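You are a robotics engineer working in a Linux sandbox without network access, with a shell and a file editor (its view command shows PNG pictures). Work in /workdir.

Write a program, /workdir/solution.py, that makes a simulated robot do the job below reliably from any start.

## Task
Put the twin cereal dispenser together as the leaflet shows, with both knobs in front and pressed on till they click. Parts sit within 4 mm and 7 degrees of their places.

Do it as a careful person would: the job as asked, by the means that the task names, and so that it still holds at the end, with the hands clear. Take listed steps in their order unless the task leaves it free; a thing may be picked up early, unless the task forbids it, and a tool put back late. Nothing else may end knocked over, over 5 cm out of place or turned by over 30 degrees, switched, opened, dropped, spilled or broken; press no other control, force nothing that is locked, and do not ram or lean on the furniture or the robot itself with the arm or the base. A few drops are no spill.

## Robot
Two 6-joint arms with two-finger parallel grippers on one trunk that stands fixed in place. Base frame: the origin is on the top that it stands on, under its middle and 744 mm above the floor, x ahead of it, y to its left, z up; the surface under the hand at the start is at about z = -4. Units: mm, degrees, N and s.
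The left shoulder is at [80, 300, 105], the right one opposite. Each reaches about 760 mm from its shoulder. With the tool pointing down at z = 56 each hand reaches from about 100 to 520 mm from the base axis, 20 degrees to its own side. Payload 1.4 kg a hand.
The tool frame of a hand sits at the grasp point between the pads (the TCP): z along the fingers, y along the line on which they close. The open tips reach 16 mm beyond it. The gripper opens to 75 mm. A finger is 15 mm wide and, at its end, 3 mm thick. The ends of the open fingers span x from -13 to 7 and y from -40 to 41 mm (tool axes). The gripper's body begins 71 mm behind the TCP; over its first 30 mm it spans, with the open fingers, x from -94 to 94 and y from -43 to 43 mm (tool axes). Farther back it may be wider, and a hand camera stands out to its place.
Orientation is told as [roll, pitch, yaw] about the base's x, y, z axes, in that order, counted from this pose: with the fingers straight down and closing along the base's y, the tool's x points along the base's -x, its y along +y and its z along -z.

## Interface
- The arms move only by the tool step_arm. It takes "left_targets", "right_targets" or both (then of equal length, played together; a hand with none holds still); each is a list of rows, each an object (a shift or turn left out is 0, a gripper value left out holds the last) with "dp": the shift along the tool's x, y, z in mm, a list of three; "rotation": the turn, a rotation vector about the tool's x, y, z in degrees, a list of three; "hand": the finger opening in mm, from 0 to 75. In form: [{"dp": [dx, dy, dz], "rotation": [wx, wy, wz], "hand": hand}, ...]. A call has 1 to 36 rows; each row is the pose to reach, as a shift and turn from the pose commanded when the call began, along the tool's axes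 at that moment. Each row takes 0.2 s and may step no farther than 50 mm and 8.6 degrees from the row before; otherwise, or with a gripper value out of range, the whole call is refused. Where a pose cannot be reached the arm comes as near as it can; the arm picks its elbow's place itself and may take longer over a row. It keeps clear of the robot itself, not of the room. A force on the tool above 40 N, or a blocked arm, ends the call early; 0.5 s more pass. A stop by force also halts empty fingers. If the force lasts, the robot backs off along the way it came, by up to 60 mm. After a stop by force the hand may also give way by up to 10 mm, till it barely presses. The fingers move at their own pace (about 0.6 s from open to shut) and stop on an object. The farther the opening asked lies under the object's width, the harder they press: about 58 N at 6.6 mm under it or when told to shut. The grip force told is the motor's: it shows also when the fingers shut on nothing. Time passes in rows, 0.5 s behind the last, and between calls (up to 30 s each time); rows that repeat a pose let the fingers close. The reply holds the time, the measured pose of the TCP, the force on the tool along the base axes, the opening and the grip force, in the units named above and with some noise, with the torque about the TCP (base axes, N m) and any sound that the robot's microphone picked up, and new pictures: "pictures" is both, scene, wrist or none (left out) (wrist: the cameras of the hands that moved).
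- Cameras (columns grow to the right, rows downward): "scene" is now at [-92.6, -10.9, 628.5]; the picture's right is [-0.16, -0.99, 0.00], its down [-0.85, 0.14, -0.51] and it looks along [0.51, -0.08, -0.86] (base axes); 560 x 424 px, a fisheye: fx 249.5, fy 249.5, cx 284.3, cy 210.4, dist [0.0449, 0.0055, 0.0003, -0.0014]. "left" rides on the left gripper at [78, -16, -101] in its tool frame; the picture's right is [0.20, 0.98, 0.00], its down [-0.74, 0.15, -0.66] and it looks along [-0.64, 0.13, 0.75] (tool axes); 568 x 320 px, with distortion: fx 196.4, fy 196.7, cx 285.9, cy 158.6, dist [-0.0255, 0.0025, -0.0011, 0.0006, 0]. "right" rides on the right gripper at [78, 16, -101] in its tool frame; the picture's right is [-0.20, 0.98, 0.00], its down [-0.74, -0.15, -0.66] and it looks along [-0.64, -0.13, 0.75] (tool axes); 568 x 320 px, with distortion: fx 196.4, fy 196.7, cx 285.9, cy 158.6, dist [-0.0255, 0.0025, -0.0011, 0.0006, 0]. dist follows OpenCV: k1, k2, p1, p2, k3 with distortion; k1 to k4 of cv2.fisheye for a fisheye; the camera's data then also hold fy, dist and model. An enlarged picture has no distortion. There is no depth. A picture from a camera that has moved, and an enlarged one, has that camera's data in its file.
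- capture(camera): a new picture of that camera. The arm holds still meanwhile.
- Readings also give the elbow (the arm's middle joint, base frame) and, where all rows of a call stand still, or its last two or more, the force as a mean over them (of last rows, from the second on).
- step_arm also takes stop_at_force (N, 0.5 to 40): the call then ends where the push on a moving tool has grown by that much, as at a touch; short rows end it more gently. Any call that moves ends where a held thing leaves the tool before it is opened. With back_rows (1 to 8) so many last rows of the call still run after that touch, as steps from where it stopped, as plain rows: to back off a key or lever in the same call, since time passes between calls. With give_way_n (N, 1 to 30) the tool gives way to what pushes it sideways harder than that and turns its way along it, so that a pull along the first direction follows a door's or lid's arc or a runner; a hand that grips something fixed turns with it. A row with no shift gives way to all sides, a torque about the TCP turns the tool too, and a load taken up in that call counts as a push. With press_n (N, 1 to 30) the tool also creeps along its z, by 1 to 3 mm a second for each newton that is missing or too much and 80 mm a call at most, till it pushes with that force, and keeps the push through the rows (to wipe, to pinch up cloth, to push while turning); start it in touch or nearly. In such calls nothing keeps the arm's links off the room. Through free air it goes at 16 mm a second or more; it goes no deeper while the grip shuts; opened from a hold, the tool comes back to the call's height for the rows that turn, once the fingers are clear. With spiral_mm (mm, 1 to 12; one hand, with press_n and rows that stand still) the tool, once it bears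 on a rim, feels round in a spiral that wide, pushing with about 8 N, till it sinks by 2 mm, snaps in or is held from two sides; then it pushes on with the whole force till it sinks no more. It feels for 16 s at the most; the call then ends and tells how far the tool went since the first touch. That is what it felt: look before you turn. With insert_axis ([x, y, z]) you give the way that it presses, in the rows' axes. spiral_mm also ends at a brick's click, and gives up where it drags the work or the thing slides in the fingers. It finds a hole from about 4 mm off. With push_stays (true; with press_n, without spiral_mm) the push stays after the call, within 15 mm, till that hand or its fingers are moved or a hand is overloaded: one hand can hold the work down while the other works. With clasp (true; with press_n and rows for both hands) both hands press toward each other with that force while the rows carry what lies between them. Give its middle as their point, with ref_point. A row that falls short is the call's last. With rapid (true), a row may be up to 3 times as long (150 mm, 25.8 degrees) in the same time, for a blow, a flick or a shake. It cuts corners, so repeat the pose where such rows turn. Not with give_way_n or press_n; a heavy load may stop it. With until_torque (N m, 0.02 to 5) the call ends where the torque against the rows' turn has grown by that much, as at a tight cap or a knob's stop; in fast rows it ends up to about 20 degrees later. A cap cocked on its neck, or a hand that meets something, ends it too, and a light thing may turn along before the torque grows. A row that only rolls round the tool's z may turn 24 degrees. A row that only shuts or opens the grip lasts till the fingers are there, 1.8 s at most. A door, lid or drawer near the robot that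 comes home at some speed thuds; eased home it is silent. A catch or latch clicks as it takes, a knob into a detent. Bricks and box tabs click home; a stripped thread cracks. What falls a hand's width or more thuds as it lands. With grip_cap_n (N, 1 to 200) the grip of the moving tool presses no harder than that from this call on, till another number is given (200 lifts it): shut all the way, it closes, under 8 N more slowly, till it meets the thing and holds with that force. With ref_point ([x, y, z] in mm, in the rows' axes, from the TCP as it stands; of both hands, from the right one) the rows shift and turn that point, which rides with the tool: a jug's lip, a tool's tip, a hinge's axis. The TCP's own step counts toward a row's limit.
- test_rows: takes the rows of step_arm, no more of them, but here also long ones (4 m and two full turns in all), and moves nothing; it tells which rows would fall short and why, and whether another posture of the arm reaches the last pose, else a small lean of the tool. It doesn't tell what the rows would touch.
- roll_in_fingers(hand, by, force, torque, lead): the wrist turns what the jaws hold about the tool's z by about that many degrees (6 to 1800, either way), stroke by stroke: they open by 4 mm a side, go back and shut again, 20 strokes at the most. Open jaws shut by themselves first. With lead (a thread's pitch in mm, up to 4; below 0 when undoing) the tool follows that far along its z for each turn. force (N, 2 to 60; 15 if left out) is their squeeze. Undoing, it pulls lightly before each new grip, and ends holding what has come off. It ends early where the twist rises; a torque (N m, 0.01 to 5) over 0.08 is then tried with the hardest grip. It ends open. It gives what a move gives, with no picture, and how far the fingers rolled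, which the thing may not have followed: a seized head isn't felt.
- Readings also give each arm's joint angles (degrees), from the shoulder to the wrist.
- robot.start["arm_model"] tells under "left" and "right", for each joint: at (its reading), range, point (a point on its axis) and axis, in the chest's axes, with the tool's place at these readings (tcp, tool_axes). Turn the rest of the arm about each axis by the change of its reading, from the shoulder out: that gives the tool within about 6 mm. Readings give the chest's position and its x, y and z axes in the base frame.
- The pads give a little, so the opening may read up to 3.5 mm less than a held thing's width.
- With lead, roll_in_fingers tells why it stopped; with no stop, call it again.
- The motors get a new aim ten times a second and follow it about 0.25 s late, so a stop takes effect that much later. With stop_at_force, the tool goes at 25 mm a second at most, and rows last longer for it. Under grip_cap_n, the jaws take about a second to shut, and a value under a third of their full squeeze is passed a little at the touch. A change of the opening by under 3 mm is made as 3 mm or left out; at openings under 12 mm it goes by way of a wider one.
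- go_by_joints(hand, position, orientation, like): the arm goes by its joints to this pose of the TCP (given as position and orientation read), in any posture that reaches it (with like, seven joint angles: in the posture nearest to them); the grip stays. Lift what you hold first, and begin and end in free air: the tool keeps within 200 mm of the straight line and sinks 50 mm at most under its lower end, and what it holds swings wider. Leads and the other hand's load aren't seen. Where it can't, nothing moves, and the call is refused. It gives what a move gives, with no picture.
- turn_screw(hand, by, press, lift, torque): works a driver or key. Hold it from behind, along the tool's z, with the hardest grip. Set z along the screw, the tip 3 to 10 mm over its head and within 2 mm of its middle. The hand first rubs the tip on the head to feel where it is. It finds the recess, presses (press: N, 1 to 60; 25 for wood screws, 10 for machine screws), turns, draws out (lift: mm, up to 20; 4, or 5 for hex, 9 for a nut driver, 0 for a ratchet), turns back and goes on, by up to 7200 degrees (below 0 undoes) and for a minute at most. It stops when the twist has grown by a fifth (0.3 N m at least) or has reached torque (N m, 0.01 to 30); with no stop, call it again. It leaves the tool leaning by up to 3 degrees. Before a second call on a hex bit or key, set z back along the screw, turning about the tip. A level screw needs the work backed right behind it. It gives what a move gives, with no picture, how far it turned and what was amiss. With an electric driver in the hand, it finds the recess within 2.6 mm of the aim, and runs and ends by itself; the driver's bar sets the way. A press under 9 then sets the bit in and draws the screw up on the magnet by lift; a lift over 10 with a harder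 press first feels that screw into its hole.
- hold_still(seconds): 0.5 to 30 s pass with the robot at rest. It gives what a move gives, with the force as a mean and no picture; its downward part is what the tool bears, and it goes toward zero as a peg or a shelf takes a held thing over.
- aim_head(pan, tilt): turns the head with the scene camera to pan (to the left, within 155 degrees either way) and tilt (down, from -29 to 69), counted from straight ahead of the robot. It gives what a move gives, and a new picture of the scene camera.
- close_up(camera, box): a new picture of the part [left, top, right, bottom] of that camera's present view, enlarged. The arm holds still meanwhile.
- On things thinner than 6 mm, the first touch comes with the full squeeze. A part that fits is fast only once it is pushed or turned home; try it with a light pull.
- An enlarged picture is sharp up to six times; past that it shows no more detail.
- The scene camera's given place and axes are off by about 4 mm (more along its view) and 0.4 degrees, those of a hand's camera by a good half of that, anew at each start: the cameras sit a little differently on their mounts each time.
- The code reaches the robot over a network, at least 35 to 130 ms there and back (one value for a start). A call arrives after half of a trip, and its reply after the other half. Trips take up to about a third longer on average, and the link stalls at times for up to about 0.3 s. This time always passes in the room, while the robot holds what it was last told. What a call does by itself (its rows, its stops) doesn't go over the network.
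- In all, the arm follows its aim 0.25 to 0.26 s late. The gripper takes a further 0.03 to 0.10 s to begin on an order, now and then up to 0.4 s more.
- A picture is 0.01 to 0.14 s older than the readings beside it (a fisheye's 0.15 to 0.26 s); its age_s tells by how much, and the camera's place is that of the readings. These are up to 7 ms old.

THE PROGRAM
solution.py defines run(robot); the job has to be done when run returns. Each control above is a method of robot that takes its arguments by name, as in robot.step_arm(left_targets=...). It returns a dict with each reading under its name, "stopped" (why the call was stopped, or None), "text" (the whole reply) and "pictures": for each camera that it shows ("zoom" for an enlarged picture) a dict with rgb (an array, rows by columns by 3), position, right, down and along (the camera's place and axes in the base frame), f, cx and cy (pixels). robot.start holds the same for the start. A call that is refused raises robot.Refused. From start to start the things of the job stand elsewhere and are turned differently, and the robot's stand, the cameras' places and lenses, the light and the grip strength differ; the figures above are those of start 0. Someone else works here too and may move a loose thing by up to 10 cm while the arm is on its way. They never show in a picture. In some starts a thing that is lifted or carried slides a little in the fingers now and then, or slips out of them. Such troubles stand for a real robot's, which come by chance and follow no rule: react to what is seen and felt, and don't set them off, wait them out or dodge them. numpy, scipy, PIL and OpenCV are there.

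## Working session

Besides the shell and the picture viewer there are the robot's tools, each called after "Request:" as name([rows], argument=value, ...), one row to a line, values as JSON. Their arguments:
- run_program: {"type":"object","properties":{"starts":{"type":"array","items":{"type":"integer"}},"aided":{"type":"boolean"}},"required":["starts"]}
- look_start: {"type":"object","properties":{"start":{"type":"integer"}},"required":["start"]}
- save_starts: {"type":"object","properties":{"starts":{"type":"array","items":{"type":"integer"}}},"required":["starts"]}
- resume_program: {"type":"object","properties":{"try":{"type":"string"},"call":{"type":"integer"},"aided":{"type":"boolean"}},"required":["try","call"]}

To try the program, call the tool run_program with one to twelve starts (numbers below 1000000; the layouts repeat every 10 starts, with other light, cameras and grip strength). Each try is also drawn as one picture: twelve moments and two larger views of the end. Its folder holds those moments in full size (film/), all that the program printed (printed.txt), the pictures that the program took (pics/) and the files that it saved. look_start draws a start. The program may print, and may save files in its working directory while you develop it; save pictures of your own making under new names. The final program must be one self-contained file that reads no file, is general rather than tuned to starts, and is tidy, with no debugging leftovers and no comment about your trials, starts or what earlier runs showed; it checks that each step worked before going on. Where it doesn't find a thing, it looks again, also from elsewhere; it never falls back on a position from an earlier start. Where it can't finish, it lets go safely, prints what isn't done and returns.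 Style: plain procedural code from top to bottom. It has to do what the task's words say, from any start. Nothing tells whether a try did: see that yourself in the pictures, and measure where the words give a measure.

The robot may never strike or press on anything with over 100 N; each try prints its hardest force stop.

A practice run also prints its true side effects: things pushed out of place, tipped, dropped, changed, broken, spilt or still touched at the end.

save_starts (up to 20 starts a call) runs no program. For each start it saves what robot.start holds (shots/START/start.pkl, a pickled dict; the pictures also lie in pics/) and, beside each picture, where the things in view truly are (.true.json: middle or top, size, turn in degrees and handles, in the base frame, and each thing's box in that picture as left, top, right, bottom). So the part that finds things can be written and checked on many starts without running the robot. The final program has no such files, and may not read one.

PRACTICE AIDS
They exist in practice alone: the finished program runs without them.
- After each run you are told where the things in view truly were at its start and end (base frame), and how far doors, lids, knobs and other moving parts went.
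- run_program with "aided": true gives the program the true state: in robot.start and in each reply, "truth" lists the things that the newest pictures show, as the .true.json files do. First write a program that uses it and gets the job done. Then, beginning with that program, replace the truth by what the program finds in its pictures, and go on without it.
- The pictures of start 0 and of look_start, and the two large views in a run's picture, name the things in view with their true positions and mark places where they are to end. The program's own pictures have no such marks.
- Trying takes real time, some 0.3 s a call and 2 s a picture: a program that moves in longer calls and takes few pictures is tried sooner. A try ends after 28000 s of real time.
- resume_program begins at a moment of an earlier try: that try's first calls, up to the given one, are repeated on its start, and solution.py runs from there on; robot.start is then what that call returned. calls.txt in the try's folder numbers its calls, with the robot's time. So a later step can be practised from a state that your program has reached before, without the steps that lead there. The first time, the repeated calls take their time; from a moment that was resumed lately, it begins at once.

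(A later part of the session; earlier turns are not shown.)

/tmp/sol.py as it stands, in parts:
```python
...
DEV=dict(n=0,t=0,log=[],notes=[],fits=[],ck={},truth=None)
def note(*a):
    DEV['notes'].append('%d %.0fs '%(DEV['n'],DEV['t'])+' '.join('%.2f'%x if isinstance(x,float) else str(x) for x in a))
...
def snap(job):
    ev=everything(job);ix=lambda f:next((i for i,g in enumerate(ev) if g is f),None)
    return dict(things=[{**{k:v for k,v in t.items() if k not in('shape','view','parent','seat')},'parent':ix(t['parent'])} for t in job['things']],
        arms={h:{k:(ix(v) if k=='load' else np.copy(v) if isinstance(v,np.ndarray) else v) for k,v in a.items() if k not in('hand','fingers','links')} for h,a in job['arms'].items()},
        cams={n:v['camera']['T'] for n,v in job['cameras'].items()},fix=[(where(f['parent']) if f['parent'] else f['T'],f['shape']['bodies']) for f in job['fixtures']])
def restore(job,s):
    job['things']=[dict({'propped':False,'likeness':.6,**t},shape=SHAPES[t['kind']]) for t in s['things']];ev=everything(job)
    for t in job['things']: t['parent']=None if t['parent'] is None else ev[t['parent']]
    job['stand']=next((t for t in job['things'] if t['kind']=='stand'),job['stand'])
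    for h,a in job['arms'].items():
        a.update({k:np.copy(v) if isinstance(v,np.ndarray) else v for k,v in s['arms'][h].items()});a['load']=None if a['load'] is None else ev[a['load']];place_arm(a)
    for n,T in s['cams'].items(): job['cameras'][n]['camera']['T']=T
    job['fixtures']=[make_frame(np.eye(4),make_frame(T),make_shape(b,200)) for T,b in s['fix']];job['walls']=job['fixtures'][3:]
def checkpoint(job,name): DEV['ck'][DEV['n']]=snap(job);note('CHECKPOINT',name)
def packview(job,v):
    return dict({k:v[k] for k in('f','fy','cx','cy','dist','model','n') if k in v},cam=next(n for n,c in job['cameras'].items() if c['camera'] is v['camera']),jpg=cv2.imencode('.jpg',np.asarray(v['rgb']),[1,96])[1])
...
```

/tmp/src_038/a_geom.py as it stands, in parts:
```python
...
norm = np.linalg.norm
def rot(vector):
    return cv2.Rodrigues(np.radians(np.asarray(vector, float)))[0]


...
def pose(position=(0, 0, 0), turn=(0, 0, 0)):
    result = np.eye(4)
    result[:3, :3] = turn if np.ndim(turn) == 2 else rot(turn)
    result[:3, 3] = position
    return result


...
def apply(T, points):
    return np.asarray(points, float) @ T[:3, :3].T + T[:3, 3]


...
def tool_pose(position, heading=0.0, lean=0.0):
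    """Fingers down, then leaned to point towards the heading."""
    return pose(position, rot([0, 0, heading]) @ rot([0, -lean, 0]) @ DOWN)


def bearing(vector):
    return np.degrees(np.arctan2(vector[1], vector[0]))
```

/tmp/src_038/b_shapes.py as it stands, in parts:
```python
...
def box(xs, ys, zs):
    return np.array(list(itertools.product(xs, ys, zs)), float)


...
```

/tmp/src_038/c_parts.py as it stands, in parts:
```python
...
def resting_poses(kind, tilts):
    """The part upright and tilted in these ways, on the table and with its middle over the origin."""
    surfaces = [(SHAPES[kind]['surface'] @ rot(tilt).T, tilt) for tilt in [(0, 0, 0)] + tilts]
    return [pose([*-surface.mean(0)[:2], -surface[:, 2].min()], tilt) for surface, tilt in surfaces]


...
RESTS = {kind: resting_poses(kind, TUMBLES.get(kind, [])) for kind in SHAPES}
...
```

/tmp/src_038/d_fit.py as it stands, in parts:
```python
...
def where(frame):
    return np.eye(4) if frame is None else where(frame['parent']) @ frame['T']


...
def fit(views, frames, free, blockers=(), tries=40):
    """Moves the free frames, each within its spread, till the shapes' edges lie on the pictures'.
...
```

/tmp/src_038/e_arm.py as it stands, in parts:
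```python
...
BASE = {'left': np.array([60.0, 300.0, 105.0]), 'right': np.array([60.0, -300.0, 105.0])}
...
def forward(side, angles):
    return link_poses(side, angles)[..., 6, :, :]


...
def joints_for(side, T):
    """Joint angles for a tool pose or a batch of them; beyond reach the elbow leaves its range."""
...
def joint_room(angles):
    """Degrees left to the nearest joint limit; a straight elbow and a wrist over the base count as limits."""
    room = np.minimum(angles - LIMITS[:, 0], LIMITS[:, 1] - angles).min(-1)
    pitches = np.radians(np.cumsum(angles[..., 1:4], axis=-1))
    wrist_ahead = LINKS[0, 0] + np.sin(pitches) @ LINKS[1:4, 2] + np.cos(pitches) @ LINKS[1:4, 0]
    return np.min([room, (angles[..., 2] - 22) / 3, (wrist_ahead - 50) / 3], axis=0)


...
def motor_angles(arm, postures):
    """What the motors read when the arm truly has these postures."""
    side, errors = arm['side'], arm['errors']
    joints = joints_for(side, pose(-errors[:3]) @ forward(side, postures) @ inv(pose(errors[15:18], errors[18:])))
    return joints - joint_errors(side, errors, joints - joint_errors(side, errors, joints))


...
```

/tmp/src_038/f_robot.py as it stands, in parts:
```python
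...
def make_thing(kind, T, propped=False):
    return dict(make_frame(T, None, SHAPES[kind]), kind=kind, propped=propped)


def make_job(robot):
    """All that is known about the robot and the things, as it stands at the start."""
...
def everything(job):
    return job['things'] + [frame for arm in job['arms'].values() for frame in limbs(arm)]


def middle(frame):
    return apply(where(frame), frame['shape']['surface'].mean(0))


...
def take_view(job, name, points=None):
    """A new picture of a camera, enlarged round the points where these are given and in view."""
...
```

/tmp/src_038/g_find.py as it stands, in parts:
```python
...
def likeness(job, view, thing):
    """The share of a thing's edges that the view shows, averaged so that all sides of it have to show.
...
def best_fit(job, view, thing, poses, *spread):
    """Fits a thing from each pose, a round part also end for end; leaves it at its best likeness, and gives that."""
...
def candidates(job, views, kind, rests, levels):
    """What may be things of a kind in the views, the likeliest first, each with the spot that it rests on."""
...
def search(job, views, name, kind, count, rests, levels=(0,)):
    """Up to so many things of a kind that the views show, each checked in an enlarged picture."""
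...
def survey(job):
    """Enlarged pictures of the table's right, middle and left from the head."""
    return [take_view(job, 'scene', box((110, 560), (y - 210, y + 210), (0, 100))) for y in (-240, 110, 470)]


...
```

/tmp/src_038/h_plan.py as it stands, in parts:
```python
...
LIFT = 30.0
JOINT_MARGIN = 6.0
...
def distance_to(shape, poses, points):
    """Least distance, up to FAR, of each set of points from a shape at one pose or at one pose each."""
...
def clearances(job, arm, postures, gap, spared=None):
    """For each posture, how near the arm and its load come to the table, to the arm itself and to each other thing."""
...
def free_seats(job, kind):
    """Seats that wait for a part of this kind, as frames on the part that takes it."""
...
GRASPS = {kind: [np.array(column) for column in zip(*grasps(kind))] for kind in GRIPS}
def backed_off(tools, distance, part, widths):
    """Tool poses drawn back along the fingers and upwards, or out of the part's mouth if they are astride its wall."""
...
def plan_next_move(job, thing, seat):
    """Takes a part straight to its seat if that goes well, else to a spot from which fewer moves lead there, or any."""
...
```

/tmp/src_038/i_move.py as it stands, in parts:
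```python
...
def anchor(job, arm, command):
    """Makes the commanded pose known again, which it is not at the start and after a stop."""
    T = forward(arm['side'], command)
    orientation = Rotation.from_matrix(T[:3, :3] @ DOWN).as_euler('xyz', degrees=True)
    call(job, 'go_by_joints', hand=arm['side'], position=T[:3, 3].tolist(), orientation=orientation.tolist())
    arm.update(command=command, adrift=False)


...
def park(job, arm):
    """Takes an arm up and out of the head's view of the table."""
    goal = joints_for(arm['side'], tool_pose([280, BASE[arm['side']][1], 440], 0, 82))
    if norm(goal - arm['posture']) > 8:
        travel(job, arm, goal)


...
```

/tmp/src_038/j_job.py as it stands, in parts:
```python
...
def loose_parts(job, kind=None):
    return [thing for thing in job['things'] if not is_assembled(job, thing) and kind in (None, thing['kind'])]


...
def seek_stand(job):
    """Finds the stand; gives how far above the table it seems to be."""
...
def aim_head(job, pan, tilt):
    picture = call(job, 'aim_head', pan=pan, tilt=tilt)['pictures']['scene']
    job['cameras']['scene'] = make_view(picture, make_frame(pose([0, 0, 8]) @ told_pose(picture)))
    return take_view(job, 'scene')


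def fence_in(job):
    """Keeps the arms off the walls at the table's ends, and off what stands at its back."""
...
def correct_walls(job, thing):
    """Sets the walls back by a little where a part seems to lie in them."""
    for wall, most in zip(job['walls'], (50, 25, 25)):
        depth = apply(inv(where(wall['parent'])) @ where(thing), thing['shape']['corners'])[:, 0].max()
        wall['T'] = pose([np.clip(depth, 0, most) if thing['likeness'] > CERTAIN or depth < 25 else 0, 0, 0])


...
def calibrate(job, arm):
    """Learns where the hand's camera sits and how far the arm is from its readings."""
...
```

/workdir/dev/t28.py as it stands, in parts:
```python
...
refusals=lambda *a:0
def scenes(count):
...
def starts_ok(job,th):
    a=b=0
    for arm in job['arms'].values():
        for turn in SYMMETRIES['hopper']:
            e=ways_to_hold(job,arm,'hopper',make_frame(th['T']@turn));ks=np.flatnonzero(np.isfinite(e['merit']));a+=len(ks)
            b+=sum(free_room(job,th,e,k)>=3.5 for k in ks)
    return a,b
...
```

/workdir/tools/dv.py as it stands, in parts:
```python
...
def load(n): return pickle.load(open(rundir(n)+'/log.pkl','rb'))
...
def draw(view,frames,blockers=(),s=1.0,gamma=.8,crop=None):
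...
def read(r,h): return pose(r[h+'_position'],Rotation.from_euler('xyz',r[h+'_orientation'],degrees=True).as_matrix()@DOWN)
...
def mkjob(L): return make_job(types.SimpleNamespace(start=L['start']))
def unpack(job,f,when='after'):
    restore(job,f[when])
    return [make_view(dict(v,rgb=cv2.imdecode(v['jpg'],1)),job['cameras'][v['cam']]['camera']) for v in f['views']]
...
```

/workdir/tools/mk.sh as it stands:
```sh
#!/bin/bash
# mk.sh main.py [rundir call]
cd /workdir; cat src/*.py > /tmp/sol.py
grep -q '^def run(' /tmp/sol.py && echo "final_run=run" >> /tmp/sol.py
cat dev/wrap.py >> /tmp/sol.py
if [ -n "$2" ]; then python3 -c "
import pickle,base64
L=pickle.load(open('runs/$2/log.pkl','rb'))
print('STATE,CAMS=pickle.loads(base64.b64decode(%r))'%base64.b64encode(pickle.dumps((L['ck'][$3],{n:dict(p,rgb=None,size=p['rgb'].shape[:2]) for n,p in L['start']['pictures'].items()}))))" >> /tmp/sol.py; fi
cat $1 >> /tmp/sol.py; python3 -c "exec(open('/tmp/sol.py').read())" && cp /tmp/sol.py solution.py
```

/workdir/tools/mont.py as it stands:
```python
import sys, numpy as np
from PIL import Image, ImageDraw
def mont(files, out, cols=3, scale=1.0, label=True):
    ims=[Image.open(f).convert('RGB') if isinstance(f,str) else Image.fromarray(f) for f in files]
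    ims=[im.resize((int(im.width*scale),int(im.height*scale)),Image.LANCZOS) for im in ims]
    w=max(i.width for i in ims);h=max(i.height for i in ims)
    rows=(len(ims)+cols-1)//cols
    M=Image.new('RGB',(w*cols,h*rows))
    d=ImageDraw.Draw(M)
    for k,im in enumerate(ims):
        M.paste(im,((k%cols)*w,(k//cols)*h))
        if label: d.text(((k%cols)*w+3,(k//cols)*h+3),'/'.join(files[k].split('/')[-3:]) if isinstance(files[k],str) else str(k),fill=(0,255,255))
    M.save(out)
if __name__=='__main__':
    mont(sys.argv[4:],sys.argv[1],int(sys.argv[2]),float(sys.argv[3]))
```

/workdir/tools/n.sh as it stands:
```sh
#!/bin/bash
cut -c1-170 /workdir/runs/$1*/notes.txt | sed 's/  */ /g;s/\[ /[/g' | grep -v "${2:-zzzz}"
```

```bash
cd /workdir; grep -h TRUE runs/*/notes.txt | cut -c1-80 | awk '{$1="";$2="";print}' | sort | uniq | tr '\n' ';' | cut -c1-2500; echo; for f in t33 t34 t35 t36 t38; do echo "## $f"; head -c 1400 dev/$f.py; done; sed -n '/def finger_shape/,/def link_shapes/p' src/e_arm.py; sed -n '/def tool_pose/,+5p' src/*.py
```

```text
  TRUE ([150.0, 55.0, 46.0], -142.0);  TRUE ([174.0, 490.0, 50.0], -52.0);  TRUE ([186.0, 115.0, 46.0], 60.0);  TRUE ([231.0, 512.0, 70.0], -146.0);  TRUE ([250.0, -367.0, 65.0], -21.0);  TRUE ([284.0, -264.0, 52.0], 161.0);  TRUE ([313.0, -298.0, 55.0], -132.0);  TRUE ([318.0, -216.0, 50.0], -70.0);  TRUE ([338.0, -310.0, 50.0], -132.0);  TRUE ([346.0, -306.0, 50.0], -132.0);  TRUE ([347.0, -112.0, 62.0], -85.0);  TRUE ([354.0, 523.0, 51.0], -86.0);  TRUE ([363.0, -174.0, 70.0], -116.0);  TRUE ([371.0, 518.0, 51.0], -128.0);  TRUE ([373.0, -260.0, 57.0], -122.0);  TRUE ([377.0, 408.0, 66.0], -78.0);  TRUE ([398.0, 322.0, 70.0], -88.0);  TRUE ([428.0, 330.0, 71.0], -82.0);  TRUE ([446.0, 271.0, 67.0], -103.0);  TRUE ([450.0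, -134.0, 70.0], -77.0);  TRUE ([463.0, -211.0, 73.0], -108.0);  TRUE ([465.0, 280.0, 72.0], -95.0);  TRUE ([496.0, 44.0, 47.0], -96.0);  TRUE ([502.0, 65.0, 47.0], -101.0);  TRUE ([508.0, 224.0, 56.0], -167.0);  TRUE ([533.0, 401.0, 54.0], -149.0);  TRUE ([565.0, 323.0, 57.0], -99.0);  TRUE ([572.0, -70.0, 46.0], -101.0);  TRUE ([629.0, -175.0, 53.0], -37.0);

## t33
exec(open('tools/dv.py').read())
import os
out=[]
for d in sys.argv[2:]:
    if not os.path.exists(d+'/log.pkl'): continue
    L=pickle.load(open(d+'/log.pkl','rb'));job=mkjob(L)
    for f in L['fits']:
        if len(f['views'])<2 or len(f['subjects'])<2 or not f['ok'] or f['subjects'][0][0] is None: continue
        if f['after']['things'][f['subjects'][0][0]]['kind']=='stand': continue
        vs=unpack(job,f);th=job['things'][f['subjects'][0][0]];T0=th['T']
        l0=[likeness(job,v,th) for v in vs];cnt=[len(visible_edges(v,th,everything(job))[0]) for v in vs]
        hold=[[likeness(job,v,job['things'][i]) for v in vs] for i,_ in f['subjects'][1:]]
        s0=fit(vs,[th],[(th,np.zeros(6))],everything(job),0)[0][0]
        s1=fit(vs,[th],[(th,2*np.array(HELD[th['kind']]))],everything(job),150)[0][0]
        l1=[likeness(job,v,th) for v in vs]
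        out.append((d[5:],f['n'],th['kind'],offset(T0,th['T']),s0,s1,l0,l1,cnt,hold))
pickle.dump(out,open(sys.argv[1],'wb'))
## t34
exec(open('tools/dv.py').read())
ims=[]
for run,n in (((36,548),310),((25,225),602),((28,237),448)):
    L=load(run);job=mkjob(L);f=[f for f in L['fits'] if f['n']==n][-1]
    vs=unpack(job,f);th=job['things'][f['subjects'][0][0]]
    s=1100/vs[0]['f']
    a=draw(vs[0],[th],everything(job),s=s,gamma=.7,crop=(420,420))
    c=project(vs[0],middle(th))*s;raw=draw(vs[0],[],s=s,gamma=.7)[int(c[1])-210:int(c[1])+210,int(c[0])-210:int(c[0])+210]
    fit(vs,[th],[(th,2*np.array(HELD['knob']))],everything(job),150)
    ims+=[raw,a,draw(vs[0],[th],everything(job),s=s,gamma=.7,crop=(420,420))]
mont(ims,'v/a.png',3)
## t35
exec(open('tools/dv.py').read())
R=(36,508);L=load(R);job=mkjob(L);restore(job,L['ck'][3329])
mounts={h:mkjob(L)['cameras'][h]['camera']['T'].copy() for h in BASE}
job['things']=[t for t in job['things'] if t['kind']!='knob']
def on_table(thing, shift, turn, rise=0):
    tilt = TI * thing['propped']
    return np.kron(np.eye(2), thing['T'][:3, :3].T) @ np.diag([shift, shift, rise + 3*thing['propped'], tilt, tilt, turn])
ims=[]
for n,cam in((3344,'scene'),(3353,'right')):
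  p=picfile(pic_of(R,n))
  if cam in BASE: a=job['arms'][cam];a['angles']=joints_for(cam,told_pose(p)@inv(mounts[cam]));a['gap']=75;place_arm(a)
  v=make_view(p,job['cameras'][cam]['camera'])
  for TI in (4,10):
    res=[]
    for seed in range(4):
        th=make_thing('knob',np.eye(4),True);t=time.time()
        poses=[pose([281,-58,19],r) for r in Rotation.random(40,seed).as_matrix()]
        res.append((round(best_fit(job,v,th,poses,4,6),2),th['T'][:3,0].round(2).tolist()))
    print(n,TI,res)
    ims.append(draw(v,[th],everything(job),s=2.2 if cam=='scene' else 1.5,crop=(300,300)))
mont(ims,'v/a.png',4)
## t36
__name__='x';exec(open('dev/t28.py').read())
tot=bad=fixed=0
for s,job,th in scenes(12):
    a,b=starts_ok(job,th);tot+=1
    if not b:
        bad+=1;j=dict(job,things=[f for f in job['things'] if f is th or is_assembled(job,f)]);c=starts_ok(j,th)[1];fixed+=c>0
print(tot,bad,fixed)
## t38
exec(open('tools/dv.py').read())
for run,n in (((24,219),455),((25,221),587),((28,259),1195)):
    L=load(run);job=mkjob(L);f=[f for f in L['fits'] if f['n']>n][0]
    restore(job,f['before']);th=job['arms']['right']['load'];target=where(free_seats(job,'knob')[0])[:3,3];side='left';arm=job['arms'][side]
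    print('scene edges',[len(visible_edges(job['cameras']['scene'],th,everything(job))[0])])
    mount=job['cameras'][side]['camera']['T'][:3,3];good=[];ease=0
    for _ in range(6000):
        aside,distance,rise,skew,dip=job['dice'].uniform((-100,160,0,-40,-25),(60,520,85,40,25))
        heading = bearing(target - BASE[side]) + aside
        sight = (rot([0, 0, heading]) @ rot([0, rise, 0]))[:, 0];eye = target - distance * sight
        posture = joints_for(side, tool_pose(eye, heading+skew + 0.4 * mount[1], 64 - rise+dip) @ pose(-mount))
        if joint_room(posture) > 10 and abs(posture[4]) < 60 and abs(posture[0] - heading) < 120:
            ease+=1
            if clearances(job, arm, posture, 75).min() > 30:
                arm['angles']=motor_angles(arm,posture);arm['gap']=75;place_arm(arm)
                good.append((aside,distance,rise,skew,dip,len(visible_edges(job['cameras']['left'],th,everything(job))[0])))
    G=np.array(good);G=G[G[:,-1]>50];print(run,ease,len(G));print(np.percentile(G,[0,10,50,90,100],axis=0).T.round(0))
def finger_shape(sign):
    levels = [box(xs, ys, (z,)) for xs, ys, z in (
        ((-6.1, 5.4), (0, 2.8), 14.5), ((-26.8, 6.8), (0, 6.45), -12.6), ((-53, 6.8), (2.1, 18.7), -42),
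        ((-94, 8), (3, 29), -60), ((-94, 8), (3, 29), -73))]
    bodies = [np.vstack(part) * [1, sign, 1] for part in (levels[:2], levels[1:3], levels[2:])]
    return dict(make_shape(bodies, 2), grown=1.0)


def palm_shape(side):
    camera = box((-11, 11), (-13, 13), (-11, 11)) @ rot([0, 40, 0]) + [88, -18 if side == 'left' else 18, -108]
    bodies = [np.vstack([camera, [-15, 0, -120]]), box((-95, 10), (-49, 49), (-96, -72)),
              box((-95, -74), (-17, 17), (-121, -96)), np.vstack([ring(32, -96, 8), ring(32, -205, 8)]) - [44, 0, 0]]
    return dict(make_shape(bodies, 6, clear=(0,)), grown=3.0)


def link_shapes():
def tool_pose(position, heading=0.0, lean=0.0):
    """Fingers down, then leaned to point towards the heading."""
    return pose(position, rot([0, 0, heading]) @ rot([0, -lean, 0]) @ DOWN)


def bearing(vector):
```

```bash
cd /workdir; cat > dev/m11.py <<'E'
# resume of a final-build run: rebuilds the state, with chutes, wheels, knobs and the right hopper seated
def dev_run(robot):
    pics={n:robot.capture(camera=n)['pictures'][n] for n in('scene','left','right')};DEV['n']=3
    st=dict(robot.start,pictures=pics);DEV['start']=st
    job=make_job(types.SimpleNamespace(start=st));job['robot']=robot
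    for arm in job['arms'].values(): anchor(job,arm,arm['angles'])
    fence_in(job)
    head=aim_head(job,10,55)['camera'];head['T']=pose([0,0,-seek_stand(job)])@head['T'];job['things']=[job['stand']]
    note('stand',job['stand']['T'][:3,3],bearing(job['stand']['T'][:,0]))
    for kind in('chute','chute','wheel','wheel','knob','knob','hopper'):
        s=free_seats(job,kind)[-1];job['things'].append(dict(make_thing(kind,s['T']),parent=s['parent']))
    job['things']+=search(job,survey(job),'scene','lid',2,RESTS['lid'])
    loose=[job['stand']]+loose_parts(job)
    for _ in range(4): fit([t['view'] for t in loose],loose,[(head,[0,0,3,.4,.4,.4])]+[(t,[4,4,0,0,0,2]) for t in loose],everything(job),0)
    for arm in job['arms'].values(): calibrate(job,arm);park(job,arm)
    checkpoint(job,'ready')
    DEV['fits'].append(dict(n=DEV['n'],after=snap(job),views=[packview(job,v) for v in survey(job)+[take_view(job,'scene',box((380,640),(y-210,y+210),(0,160))) for y in(-240,110,470)]+[take_view(job,'scene',box((440,640),(250,420),(0,150)))]]))
E
tools/mk.sh dev/m11.py
```

```text
(no output)
```

Request:
resume_program(try="038_start706", call=562, aided=true)

```text
start 706: the program ran to its end; ended at 830 s after 54 calls; force stops 0; side effects: none; picture: runs/039_start706/film.png
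truly, at the start (base frame, mm): dispenser stand middle [410.0, 60.0, 56.0], turned -103.0 degrees; dispenser chute middle [289.0, 212.0, 31.0], turned -133.0 degrees; paddle wheel middle [229.0, 370.0, 20.0], turned -110.0 degrees; cereal hopper middle [465.0, 280.0, 75.0], turned -95.0 degrees; hopper lid middle [524.0, 464.0, 16.0], turned -108.0 degrees; dispenser chute middle [186.0, -85.0, 31.0], turned -55.0 degrees; paddle wheel middle [281.0, -162.0, 20.0], turned -124.0 degrees; cereal hopper middle [430.0, -169.0, 75.0], turned -110.0 degrees; hopper lid middle [339.0, -338.0, 16.0], turned -78.0 degrees; dispenser knob middle [381.0, 493.0, 16.0], turned -105.0 degrees; dispenser knob middle [173.0, -264.0, 16.0], turned -98.0 degrees; oatmeal box middle [668.0, -346.0, 85.0], turned -101.0 degrees; oatmeal box middle [639.0, -493.0, 85.0], turned -101.0 degrees; cereal dispenser leaflet middle [700.0, 330.0, 132.0], turned -103.0 degrees
truly, at the end (base frame, mm): dispenser stand middle [410.0, 60.0, 56.0], turned -103.0 degrees; dispenser chute middle [418.0, 124.0, 126.0], turned -103.0 degrees; paddle wheel middle [412.0, 125.0, 140.0], turned -104.0 degrees; cereal hopper middle [557.0, 322.0, 77.0], turned -111.0 degrees; hopper lid middle [524.0, 464.0, 16.0], turned -108.0 degrees; dispenser chute middle [387.0, -1.0, 126.0], turned -105.0 degrees; paddle wheel middle [381.0, 1.0, 139.0], turned -105.0 degrees; cereal hopper middle [381.0, 1.0, 226.0], turned -105.0 degrees; hopper lid middle [339.0, -338.0, 16.0], turned -78.0 degrees; dispenser knob middle [373.0, 135.0, 140.0], turned -104.0 degrees; dispenser knob middle [343.0, 11.0, 139.0], turned -105.0 degrees
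```

```bash
cd /workdir; tools/n.sh 039_start706 'best_fit\|camfit' | cut -c1-140; cat dev/t28.py; cat > dev/t39.py <<'E'
note=lambda *a:0
exec(open('tools/dv.py').read())
L=load((39,706));job=mkjob(L);vs=unpack(job,L['fits'][-1]);job['dropped']=['hopper']
rests=resting_poses('hopper',[(0,t,0) for t in (35,50,65,90,180)])
ims=[];best=(0,None)
for i in (1,2,4,5):
    for r,t in zip(rests,(0,35,50,65,90,180)):
        t0=time.time();c=candidates(job,[vs[i]],'hopper',[r],(0,))
        print(i,t,'%.1fs'%(time.time()-t0),[(middle(th).round().astype(int).tolist(),round(likeness(job,vs[i],th),2)) for th,_ in c[:3]])
        for th,_ in c:
            s=likeness(job,vs[i],th)
            if s>best[0]: best=(s,th,i)
s,th,i=best;print(s,apply(th['T'],[0,0,75]),np.degrees(np.arccos(th['T'][2,2])))
print(best_fit(job,vs[6],th,[th['T']],4,6),apply(th['T'],[0,0,75]),np.degrees(np.arccos(th['T'][2,2])),th['T'][2])
mont([draw(vs[k],[th],everything(job),s=1.2) for k in (4,5,6)],'v/a.png',3)
E
python3 dev/t39.py | sed 's/np.float64//g'
```

```text
9 766s table -11.20 -58 -478 768
22 770s stand [411.55 57.02 0. ] -13.79
35 788s measure stand True 0.61 d [0. 0. 0. 0. 0. 0.] l[-1. -6.8 -2.5 0.4 -2.2 2.4]
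35 788s measure stand True 0.61 d [0. 0. 0. 0. 0. 0.] l[0. 0. 0. 0. -0. -0.]
39 799s measure stand True 0.61 d [0. 0. 0. 0. 0. 0.] l[-0.6 3.1 -2.1 -0.2 -0.3 0.3]
39 799s measure stand True 0.61 d [0. 0. 0. 0. 0. 0.] l[0. 0. -0. 0. -0. 0.]
43 812s measure stand False 0.34 d [0. 0. 0. 0. 0. 0.]
43 812s measure stand True 0.38 d [0. 0. 0. 0. 0. 0.] r[4. -0.7 2.1 1.6 -0.2 4.2]
46 821s measure stand True 0.64 d [0. 0. 0. 0. 0. 0.] r[-1.9 -0.4 -1. 0. 0.2 -0. ]
46 821s measure stand True 0.64 d [0. 0. 0. 0. 0. 0.] r[-0. -0. -0. -0. 0. 0.]
47 829s CHECKPOINT ready
54 829s real 91 cpu 24
exec(open('tools/dv.py').read())
refusals=lambda *a:0
def scenes(count):
    rng=np.random.default_rng(0)
    for s in (220,221,222,223,225,226,227,249):
        L=load((25,s));job=mkjob(L)
        n=next(int(l.split()[0]) for l in open(rundir((25,s))+'/notes.txt') if 'CHECKPOINT hopper' in l)
        k=0
        while k<count:
            restore(job,L['ck'][n]);job['walls']=job['fixtures'][3:]
            th=loose_parts(job,'hopper')[k%2];c=th['T'][:3,3]+[*rng.normal(0,90,2),0]
            th['T']=pose(c,[0,0,rng.uniform(0,360)])@RESTS['hopper'][1];S=apply(th['T'],th['shape']['surface'])
            if inside([t for t in job['things'] if t is not th]+job['walls'][1:],S).any() or inside(job['walls'],S,40).any(): continue
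            k+=1;correct_walls(job,th);yield s,job,th
def starts_ok(job,th):
    a=b=0
    for arm in job['arms'].values():
        for turn in SYMMETRIES['hopper']:
            e=ways_to_hold(job,arm,'hopper',make_frame(th['T']@turn));ks=np.flatnonzero(np.isfinite(e['merit']));a+=len(ks)
            b+=sum(free_room(job,th,e,k)>=3.5 for k in ks)
    return a,b
if __name__=='__main__':
  tot=bad=0
  for s,job,th in scenes(12):
    a,b=starts_ok(job,th);tot+=1
    if not b:
        bad+=1;W=job['fixtures'];o=[]
        for drop in (W[3:4],W[4:],[job['stand']]+[t for t in job['things'] if t['parent']],loose_parts(job,'lid')):
            j=dict(job,fixtures=[f for f in W if not any(f is d for d in drop)],things=[f for f in job['things'] if not any(f is d for d in drop)]);o.append(starts_ok(j,th)[1])
        print(s,middle(th)[:2].round(),round(bearing(th['T'][:,2])),'reach',a,'w/o back,side,stand,lid',*o)
  print(bad,tot)
1 0 1.4s [([557, -23, 80], (0.24)), ([284, 3, 80], (0.25)), ([559, -20, 72], (0.35))]
1 35 2.1s [([628, -34, 84], (0.23)), ([558, 322, 84], (0.2)), ([474, 451, 84], (0.2))]
1 50 2.0s [([565, 318, 76], (0.29)), ([568, 319, 74], (0.35)), ([508, 457, 76], (0.21))]
1 65 2.2s [([614, 549, 63], (0.26)), ([617, -29, 63], (0.22)), ([520, 447, 63], (0.17))]
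1 90 2.7s [([645, -21, 55], (0.21)), ([653, 461, 55], (0.25)), ([606, -26, 55], (0.19))]
1 180 1.4s [([524, 460, 76], (0.45)), ([530, 465, 70], (0.28)), ([631, -31, 70], (0.3))]
2 0 1.7s [([486, 447, 80], (0.21)), ([528, 327, 80], (0.21)), ([550, 423, 80], (0.18))]
2 35 2.8s [([500, 477, 84], (0.19)), ([619, 420, 84], (0.22)), ([634, 308, 84], (0.2))]
2 50 2.6s [([567, 319, 81], (0.66)), ([568, 324, 76], (0.33)), ([108, 581, 76], (0.22))]
2 65 2.6s [([591, 343, 63], (0.28)), ([124, 624, 63], (0.25)), ([157, 175, 63], (0.2))]
2 90 3.1s [([136, 686, 55], (0.26)), ([588, 321, 55], (0.21)), ([120, 576, 55], (0.17))]
2 180 1.6s [([529, 464, 70], (0.24)), ([587, 334, 70], (0.22)), ([123, 614, 70], (0.22))]
4 0 1.3s [([563, -17, 80], (0.24)), ([555, -21, 75], (0.35)), ([615, -38, 80], (0.23))]
4 35 1.7s [([643, -34, 84], (0.28)), ([644, -28, 84], (0.37)), ([659, 19, 84], (0.16))]
4 50 1.6s [([567, 319, 81], (0.67)), ([643, -48, 84], (0.36)), ([664, -53, 76], (0.24))]
4 65 1.6s [([637, -46, 63], (0.19)), ([607, 390, 63], (0.26)), ([594, 390, 61], (0.38))]
4 90 1.8s [([662, -30, 55], (0.28)), ([658, -31, 56], (0.3)), ([605, -38, 55], (0.19))]
4 180 1.3s [([641, -33, 70], (0.26)), ([588, 335, 70], (0.2)), ([556, 336, 70], (0.19))]
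5 0 1.6s [([491, 445, 80], (0.22)), ([528, 327, 80], (0.2)), ([413, 372, 80], (0.18))]
5 35 2.9s [([644, 332, 84], (0.22)), ([358, 744, 84], (0.21)), ([620, 420, 84], (0.21))]
5 50 2.4s [([567, 319, 81], (0.67)), ([566, 318, 76], (0.3)), ([634, 350, 76], (0.21))]
5 65 2.3s [([568, 327, 63], (0.22)), ([519, 446, 63], (0.16)), ([646, 322, 63], (0.2))]
5 90 2.8s [([588, 318, 55], (0.2)), ([517, 492, 55], (0.18)), ([249, 663, 55], (0.17))]
5 180 1.6s [([530, 464, 70], (0.23)), ([592, 329, 70], (0.21)), ([530, 464, 69], (0.27))]
0.6716261577689975 [ 563.86  320.64   77.33] 43.51770504483159
0.7052142389431297 [ 563.11  320.08   77.50] 43.51104027693698 [-0.69 -0.02  0.73 23.11]
```

View /workdir/v/a.png

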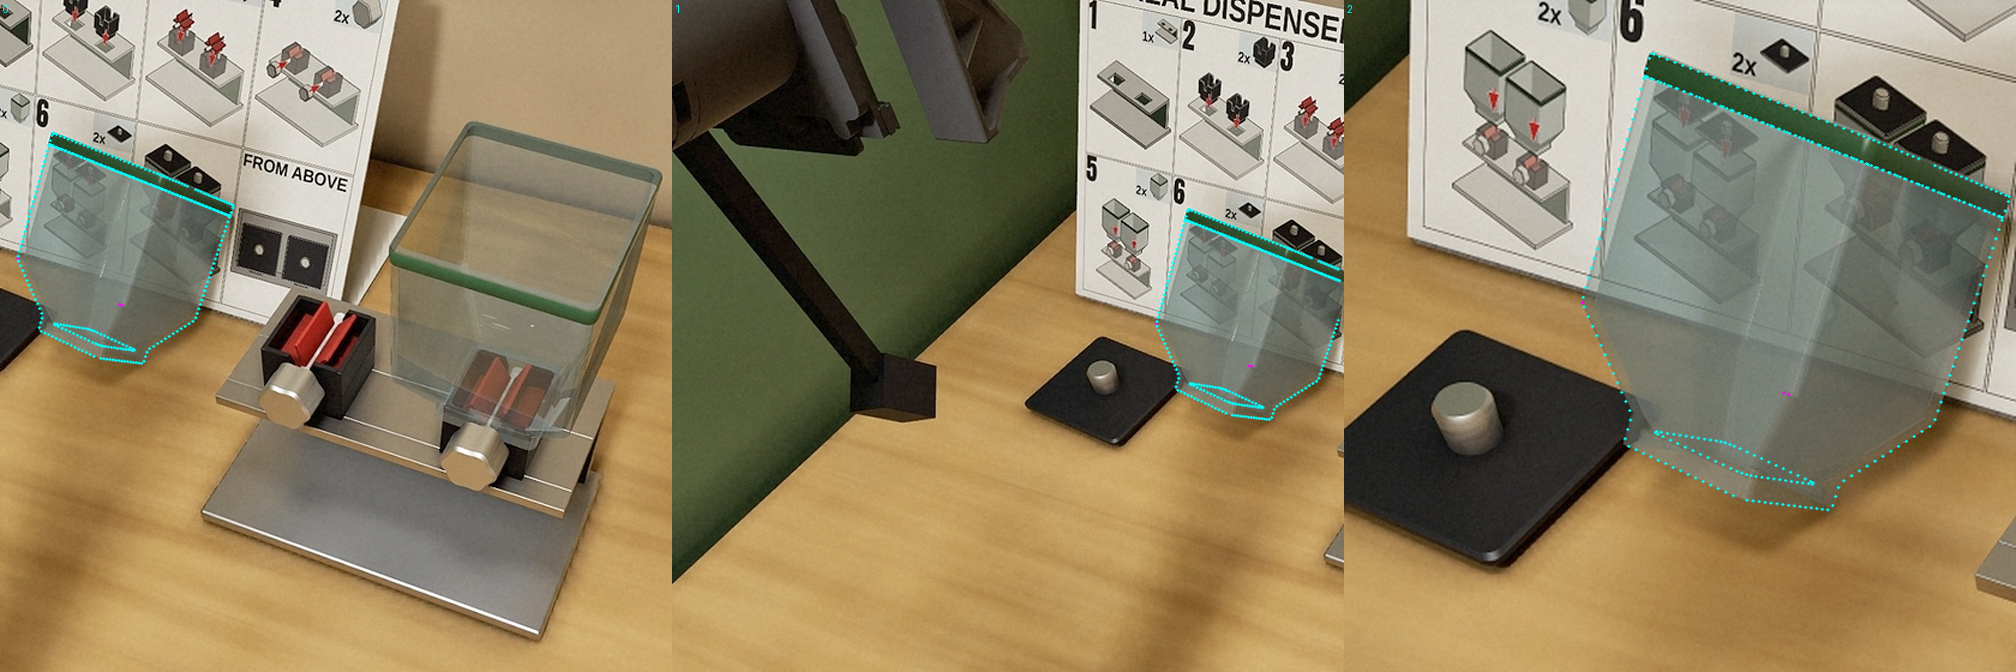

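```bash
cd /workdir; cat > dev/t40.py <<'E'
note=lambda *a:0
__name__='x';exec(open('dev/t28.py').read())
L=load((39,706));job=mkjob(L);vs=unpack(job,L['fits'][-1]);job['dropped']=['hopper']
th,_=candidates(job,[vs[2]],'hopper',resting_poses('hopper',[(0,50,0)])[1:],(0,))[0]
th['likeness']=best_fit(job,vs[6],th,[th['T']],4,6);job['things'].append(th);correct_walls(job,th)
print([w['T'][0,3] for w in job['walls']],starts_ok(job,th))
t=time.time();p=plan_next_move(job,th,free_seats(job,'hopper')[0])
def show(p):
    if not p: return print(None)
    T=p['origin']@GRASPS['hopper'][0][p['grasp']]
    print(p['merit'],p['arm']['side'],'w',GRASPS['hopper'][1][p['grasp']],T[:3,3],T[:3,2],where(p['seat'])[:3,3],where(p['seat'])[2,2])
show(p);print(time.time()-t)
th['T']=pose([537,332,0],[0,0,-12])@resting_poses('hopper',[(0,66,0)])[1];correct_walls(job,th)
print([w['T'][0,3] for w in job['walls']],starts_ok(job,th));show(plan_next_move(job,th,free_seats(job,'hopper')[0]))
E
python3 dev/t40.py
```

```text
[np.float64(0.0), np.float64(0.0), np.float64(0.0)] (0, 0)
None
31.543381214141846
[np.float64(0.0), np.float64(0.0), np.float64(0.0)] (2, np.int64(2))
-27.790146363412756 left w 64.8 [ 454.03  349.90   51.07] [ 0.86 -0.18 -0.48] [ 243.43  255.73   55.30] 6.123233995736765e-17
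```

```bash
cd /workdir; sed -n '1,30p' src/e_arm.py; cat > dev/t41.py <<'E'
note=lambda *a:0
__name__='x';exec(open('dev/t28.py').read())
L=load((39,706));job=mkjob(L);vs=unpack(job,L['fits'][-1]);job['dropped']=['hopper']
arm=job['arms']['left']
print(where(job['walls'][0])[:3,3])
for tilt in (30,43.5,55,65):
    R=pose([0,0,0],[0,0,-17])@resting_poses('hopper',[(0,tilt,0)])[1]
    R0=pose([0,0,0],[0,0,-17])@resting_poses('hopper',[(0,43.5,0)])[1]
    rim=np.array([559,320,0])+(apply(R0,[55,0,150])-apply(R0,[0,0,75]))*[1,1,0]
    rim[0]+=.25*(apply(R,[55,0,150])[2]-apply(R0,[55,0,150])[2])
    T=pose((rim-apply(R,[55,0,150]))*[1,1,0])@R;th=make_thing('hopper',T)
    print('tilt',tilt,apply(T,[0,0,75]),apply(T,[55,0,150]))
    for tipx,tipz,lean in((14,137,62.5),(-15,141,57),(0,143,68),(14,144,72.5),(25,146,77.5)):
        o=[]
        for y in(-53.5,53.5):
            tool=T@tool_pose([tipx,y,tipz],0,lean)@pose([0,0,-15])
            P=joints_for('left',np.array([tool,backed_off(tool,45,th,3.5),pose([0,0,30])@tool]))
            o.append((joint_room(motor_angles(arm,P)).round(),clearances(job,arm,P,20).min().round()))
        print('  ',tipx,lean,*o[0],*o[1],P[0].round())
E
python3 dev/t41.py | sed 's/\.00//g'
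```

```text
# ---------------------------------------------------------------- the arms

BASE = {'left': np.array([60.0, 300.0, 105.0]), 'right': np.array([60.0, -300.0, 105.0])}
OTHER = {'left': 'right', 'right': 'left'}
JOINT_AXES = (2, 1, 1, 1, 0, 2)
LINKS = np.array([[20, 0, 0], [0, 0, 264], [-60, 0, 245], [0, 0, 74], [0, 0, 0], [44, 0, 166.4]])
LIMITS = np.array([[-140, 140], [-88, 118], [14, 175], [-88, 88], [-88, 88], [-118, 118]], float)
MASSES = np.triu(np.ones((6, 7))) * [0, 0, 1.2, 1.0, 0, 0.5, 0.5]


def link_poses(side, angles):
    """Poses of the six links, each at its joint, and of the tool; angles may be a batch."""
    angles = np.radians(angles)
    T, poses = pose(BASE[side]), []
    for k, axis in enumerate(JOINT_AXES):
        i, j = (axis + 1) % 3, (axis + 2) % 3
        turn = np.tile(np.eye(4), angles.shape[:-1] + (1, 1))
        turn[..., i, i] = turn[..., j, j] = np.cos(angles[..., k])
        turn[..., j, i], turn[..., i, j] = np.sin(angles[..., k]), -np.sin(angles[..., k])
        poses.append(T @ turn)
        T = poses[-1] @ pose(LINKS[k])
    return np.stack(poses + [T], axis=-3)


def forward(side, angles):
    return link_poses(side, angles)[..., 6, :, :]


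def joint_axes(links):
[ 600.34 -118.87    0]
tilt 30 [ 571.45  318.13   81.15] [ 652.86  293.24  118.60]
   14 62.5 [ 6 -3 -3] 20.0 [-3 -3 -3] 18.0 [  8  60  14  76  13  22]
   -15 57 [-3 -3 -3] 24.0 [-3 -3 -3] 32.0 [  9  58  14  84  11  23]
   0 68 [ 12   5   8] 32.0 [ 2 -3 -3] 32.0 [ 10  47  37  61  16  22]
   14 72.5 [ 15   9  11] 32.0 [ 7 -3 -2] 32.0 [ 10  43  48  50  18  20]
   25 77.5 [ 17  13  14] 32.0 [ 11   4   7] 32.0 [ 10  39  58  39  19  19]
tilt 43.5 [ 559  320   76.71] [ 646.52  293.24   93.25]
   14 62.5 [-3 -3 -3] 1.0 [-3 -3 -3] 13.0 [  6  63  14  86   7  22]
   -15 57 [ -7 -10 -10] 17.0 [-7 -9 -9] 28.0 [  6  61  14  93   5  23]
   0 68 [-3 -3 -3] 6.0 [-3 -3 -3] 20.0 [  7  60  14  83  10  22]
   14 72.5 [ 1 -3 -3] 6.0 [-3 -3 -3] 13.0 [  7  61  14  78  12  22]
   25 77.5 [ 8 -3  2] 8.0 [-3 -3 -3] 7.0 [  8  62  14  73  14  21]
tilt 55 [ 551.17  320.43   69.56] [ 640.09  293.24   67.52]
   14 62.5 [ -8 -10 -10] 1.0 [-7 -9 -9] 12.0 [  5  66  14  93   3  22]
   -15 57 [-15 -17 -17] 17.0 [-14 -16 -16] 26.0 [   5   64   14  100    1   22]
   0 68 [-5 -7 -8] 3.0 [-4 -6 -7] 15.0 [  6  64  14  91   5  22]
   14 72.5 [-3 -3 -3] -5.0 [-3 -3 -3] 7.0 [  6  64  14  86   7  22]
   25 77.5 [-3 -3 -3] -13.0 [-3 -3 -3] 1.0 [  6  65  14  81   9  22]
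tilt 65 [ 546.71  319.91   61.06] [ 633.94  293.24   42.91]
   14 62.5 [-14 -16 -16] 2.0 [-13 -15 -15] 11.0 [ 4 69 14 99 -1 21]
   -15 57 [-20 -22 -23] 11.0 [-19 -21 -22] 19.0 [  3  68  14 106  -3  20]
   0 68 [-11 -13 -13] 4.0 [-10 -12 -12] 14.0 [  4  67  14  96   1  21]
   14 72.5 [-6 -8 -9] -5.0 [-5 -7 -8] 6.0 [  4  68  14  92   3  21]
   25 77.5 [-3 -3 -4] -13.0 [-3 -3 -3] -1.0 [  5  68  14  87   5  21]
```

```bash
cd /workdir; grep -l 'def shove' runs/*/solution.py | cut -d/ -f2 | cut -c1-3 | uniq | tr '\n' ' '; f=$(grep -l 'def shove' runs/*/solution.py | tail -1); python3 - <<E
import re
s=open("$f").read()
for m in re.finditer(r'^def \w*shove\w*\(.*?(?=^def )',s,re.S|re.M): print(m[0])
E
grep -il 'shove' runs/*/notes.txt runs/*/printed.txt; grep -h -i 'shove' runs/*/notes.txt | cut -c1-150 | head
```

```text
Traceback (most recent call last):
  File "<stdin>", line 2, in <module>
FileNotFoundError: [Errno 2] No such file or directory: ''
```

```bash
cd /workdir; grep -il 'shove' dev/*.py /tmp/*.py /tmp/src*/* 2>/dev/null; for f in t29 t30 t31; do echo "## $f"; head -c 1800 dev/$f.py; done
```

```text
dev/t29.py
/tmp/e.py
/tmp/src_shove/h_plan.py
/tmp/src_shove/j_job.py
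## t29
__name__='x';exec(open('dev/t28.py').read())
def show(s,job,th):
    o=[]
    for k in range(3):
        correct_walls(job,th);b=starts_ok(job,th)[1];o.append(int(b))
        if b: break
        p=plan_shove(job,th)
        if not p: o.append('none');break
        d=np.diff(forward(p[0]['side'],p[1][[3,-1]])[:,:3,3],axis=0)[0];o.append(p[0]['side'][0]+str(round(bearing(d))));th['T']=pose(d)@th['T']
    if len(o)>1 or s<200: print(s,*o,end=' | ',flush=True)
for s,n,p in((141,558,(388,-256)),(148,486,(586,-239)),(145,640,(501,299)),(147,421,(491,-33))):
    L=load((31,s));job=mkjob(L);restore(job,L['ck'][n]);show(s,job,min(loose_parts(job,'hopper'),key=lambda t:norm(t['T'][:2,3]-p)))
for s,job,th in scenes(12): show(s,job,th)
## t30
exec(open('tools/dv.py').read())
note=lambda *a:print('   ',*a)
L=load((36,418));job=mkjob(L);R=(35,418)
mounts={h:job['cameras'][h]['camera']['T'].copy() for h in BASE}
f=[f for f in L['fits'] if f['n']==443][0]
def view_of(n,cam):
    p=picfile(pic_of(R,n))
    if cam in BASE:
        a=job['arms'][cam];a['angles']=joints_for(cam,told_pose(p)@inv(mounts[cam]));place_arm(a)
    return make_view(p,job['cameras'][cam]['camera'])
def setup():
    restore(job,f['before']);arm=job['arms']['right'];th=arm['load']
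    v=view_of(498,'right');print(measure(job,[v],[(th,2*np.array(HELD['knob']))],200),likeness(job,v,th))
    return th,free_seats(job,'knob')[0]
if __name__=='__main__':
    th,seat=setup();ims=[]
    for n in (503,507,518):
        vs=[view_of(n,'right'),view_of(n+1,'scene'),view_of(n+2,'left')]
        if n==503: ims+=[draw(v,job['things'],everything(job),s=1.1,gamma=.7) for v in vs[::2]]
        views_of_seat=lambda *a:vs
        H={h:a['hand']['T'] for h,a in job['arms'].items()}
        print(n,look_at_seat(job,th,seat,None),[offset(H[h],a['hand']['T']) for h,a in job['arms'].items()])
        print('   ',np.array([[likeness(job,v,t) for t in [th]+lineage(seat['parent'])] for v in vs]).ravel())
        if n<518: ims+=[draw(v,job['things'],everything(job),s=1.1,gamma=.7) for v in vs[::2]]
    mont(ims,'v/a.png',2)
## t31
__name__='x';exec(open('dev/t30.py').read())
th,seat=setup();ims=[]
for n in (503,507,518,526,537,548,559,565,569,576,584,591,598,602,607,612,616,620,625,632,636,640,645,649,653,658,662,667,671,677,684,689,693):
    vs=[view_of(n,'right'),view_of(n+1,'scene'),view_of(n+2,'left')]
    views_of_seat=lambda *a:vs
    H={h:a['hand']['T'] for h,a in job['arms'].items()};a=job['arms']['right']
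    print(n,look_at_seat(job,th,seat,None).round(1),a['angles'].round(1),(seat['parent']['T'][:3,3]).round(1),'%.2f'%likeness(job,vs[2],th),job['stand']['T'][:2,3].round(1))
    if n in(518,537,602,693): ims+=[draw(v,job['things'],everything(job),s=1.1,gamma=.6) for v in vs[2:]]
mont(ims,'v/a.png',2)
```

```bash
cd /workdir; python3 - <<E
import re
for f in ('h_plan','j_job'):
    s=open("/tmp/src_shove/%s.py"%f).read()+'\ndef '
    for m in re.finditer(r'^def \w*shove\w*\(.*?(?=^def )',s,re.S|re.M): print(m[0].strip())
E
```

```text
def plan_shove(job, thing):
    """An arm and the postures with which its shut fingers push a part some way into free room, or None."""
    surface, best = apply(thing['T'], thing['shape']['surface']), (-np.inf, None)
    others = [frame for frame in job['things'] + job['fixtures'] if frame is not thing]
    for arm, _ in itertools.product(job['arms'].values(), range(500)):
        heading, aside, lean = job['dice'].uniform((-180, -70, -20), (180, 70, 60))
        way, aim = rot([0, 0, heading])[:, 0], (middle(thing) + 2 * job['dice'].choice(surface)) / 3
        tool = tool_pose(aim, bearing(aim - BASE[arm['side']]) + aside, lean) @ pose([0, 0, -15])
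        tools = np.array([pose(distance * way) @ tool for distance in range(-180, 80, 10)])
        gaps = distance_to(thing['shape'], thing['T'], transformed(tools, arm['fingers'][0]['shape']['surface']))
        touch = np.argmax(gaps < 0)
        postures = joints_for(arm['side'], tools[touch - 3:touch + 7])
        if touch < 3 or joint_room(postures).min() < JOINT_MARGIN or abs(postures[:, 4]).max() > 70:
            continue
        if min(clearances(job, arm, postures, 0, thing).min(), clearances(job, arm, postures[0], 0).min()) < 14:
            continue
        shifted = surface + np.outer((0, 20, 40, 60), way)[:, None]
        room = np.array([distance_to(other['shape'], where(other), shifted) for other in others])
        merit = room[:, -1].sum() - 0.3 * abs(shifted[-1, :, 0].mean() - 300)
        if merit > best[0] and (room > np.minimum(room[:, :1] - 2, 15)).all():
            best = best if refusals(job, arm, postures[[0, -1]]) else (merit, (arm, postures))
    return best[1]
def shove(job, thing):
    """Pushes a part that lies on the table into free room, if a hand can."""
    plan = is_certain(thing) and extent(thing, 0)[:, 2].min() < 20 and plan_shove(job, thing)
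    note('shove', bool(plan), middle(thing).round())
    if plan:
        arm, postures = plan
        set_gap(job, arm, 0)
        travel(job, arm, postures[0])
        forget(job, thing)
        follow(job, arm, steps_along([*postures, *postures[:-5:-1]], 1.5))
```

```bash
cd /workdir; nproc; sed -n '/def make_shape/,/^def depth/p' src/b_shapes.py | head -50; cat > dev/t42.py <<'E'
note=lambda *a:0
__name__='x';exec(open('dev/t28.py').read())
def plan_drag(job, thing):
    surface, best = apply(thing['T'], thing['shape']['surface']), (-np.inf, None)
    top = surface[surface[:, 2] > surface[:, 2].max() - 5]
    others = [frame for frame in job['things'] + job['fixtures'] if frame is not thing]
    for arm, _ in itertools.product(job['arms'].values(), range(400)):
        heading, aside, lean = job['dice'].uniform((-180, -50, 0), (180, 50, 60))
        shifts = np.outer(range(0, 81, 20), rot([0, 0, heading])[:, 0])
        aim = (top.mean(0) + job['dice'].choice(top)) / 2
        tool = tool_pose(aim, bearing(aim - BASE[arm['side']]) + aside, lean) @ pose([0, 0, -15])
        postures = joints_for(arm['side'], np.array([pose(shift) @ tool for shift in [[0, 0, LIFT], *shifts]]))
        if joint_room(postures).min() < JOINT_MARGIN or clearances(job, arm, postures, 0, thing).min() < 14:
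            continue
        shifted = surface + shifts[:, None]
        room = np.array([distance_to(other['shape'], where(other), shifted) for other in others])
        merit = room[:, -1].sum() - 0.3 * abs(shifted[-1, :, 0].mean() - 300)
        if merit > best[0] and (room > np.minimum(room[:, :1] - 2, 10)).all() and clearances(job,arm,postures[0],0).min()>10:
            best = best if refusals(job, arm, postures[[0, -1]]) else (merit, (arm, postures))
    return best[1]
def show(s,job,th):
    o=[];p0=middle(th)[:2].round().astype(int).tolist()
    for k in range(4):
        th['likeness']=.6;correct_walls(job,th);b=starts_ok(job,th)[1];o.append(int(b))
        if b: break
        p=plan_drag(job,th)
        if not p: o.append('none');break
        d=np.diff(forward(p[0]['side'],p[1][[1,-1]])[:,:3,3],axis=0)[0];o.append(p[0]['side'][0]+str(round(bearing(d))));th['T']=pose(d)@th['T']
    if len(o)>1 or s<200: print(s,p0,*o,flush=True)
for s,n,p in((141,558,(388,-256)),(148,486,(586,-239)),(145,640,(501,299)),(147,421,(491,-33))):
    L=load((31,s));job=mkjob(L);restore(job,L['ck'][n]);show(s,job,min(loose_parts(job,'hopper'),key=lambda t:norm(t['T'][:2,3]-p)))
for s,job,th in scenes(12): show(s,job,th)
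E
time python3 dev/t42.py
```

```text
2
def make_shape(bodies, spacing, clear=(), loops=()):
    """Convex bodies as planes, with samples along the edges of their union and along loops."""
    solids, samples = [], []
    for corners in bodies:
        hull = ConvexHull(corners)
        solids.append(np.unique(hull.equations.round(5), axis=0))
        for (face, k), other in np.ndenumerate(hull.neighbors):
            n1, n2 = hull.equations[[face, other], :3]
            if other > face and n1 @ n2 < 0.9995:
                samples += edge_samples(*corners[np.delete(hull.simplices[face], k)], n1, n2, spacing)
    point, tangent, n1, n2 = np.split(np.array(samples), 4, axis=1)
    circle = ring(0.25, 0, 24) @ rot([0, 0, 7])
    probes = point + circle[:, :1, None] * n1 + circle[:, 1:2, None] * np.cross(tangent, n1)
    filled = (depth_in(solids, probes) > 0).sum(0)
    shared = np.sum([depth_in([s], point) > -0.05 for s in solids], axis=0) > 1
    samples = list(itertools.compress(samples, ~shared | (filled < 11)))
    for loop in loops:
        for a, b in zip(loop, np.roll(loop, 1, 0)):
            samples += edge_samples(a, b, (0, 0, 1), (0, 0, -1), spacing)
    point, tangent, n1, n2 = np.split(np.array(samples), 4, axis=1)
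    return {'point': point, 'tangent': tangent, 'n1': n1, 'n2': n2, 'solids': solids, 'bodies': bodies,
            'spacing': spacing, 'corners': np.vstack(bodies), 'surface': surface_points(bodies, 4 + 2 * spacing),
            'opaque': [k for k in range(len(bodies)) if k not in clear]}
141 [334, -315] 4
148 [634, -175] 0 none
145 [520, 221] 0 none
147 [505, 46] 0 r-118 12
220 [326, -205] 0 r141 6
220 [571, 245] 0 l124 5
220 [283, -156] 0 r-112 0 r37 1
221 [443, -103] 0 r-151 41
221 [526, -115] 0 r-159 38
221 [185, 434] 0 l-37 0 l-32 31
222 [396, -207] 0 r136 1
222 [509, 265] 0 l149 0 l171 6
222 [540, 340] 0 l-160 0 l167 3
222 [633, 253] 0 l-141 0 l91 0 l167 3
223 [258, -30] 0 r-100 4
223 [51, -115] 0 r19 12
226 [300, 262] 0 l90 0 l90 39
227 [541, 229] 0 l119 5
249 [331, 389] 0 l127 34
249 [472, 494] 0 l-141 10
249 [240, -36] 0 r-113 5
249 [378, 425] 0 l166 16
249 [509, 426] 0 l167 0 l-178 4
real	1m37.168s
user	1m36.358s
sys	0m0.315s
```

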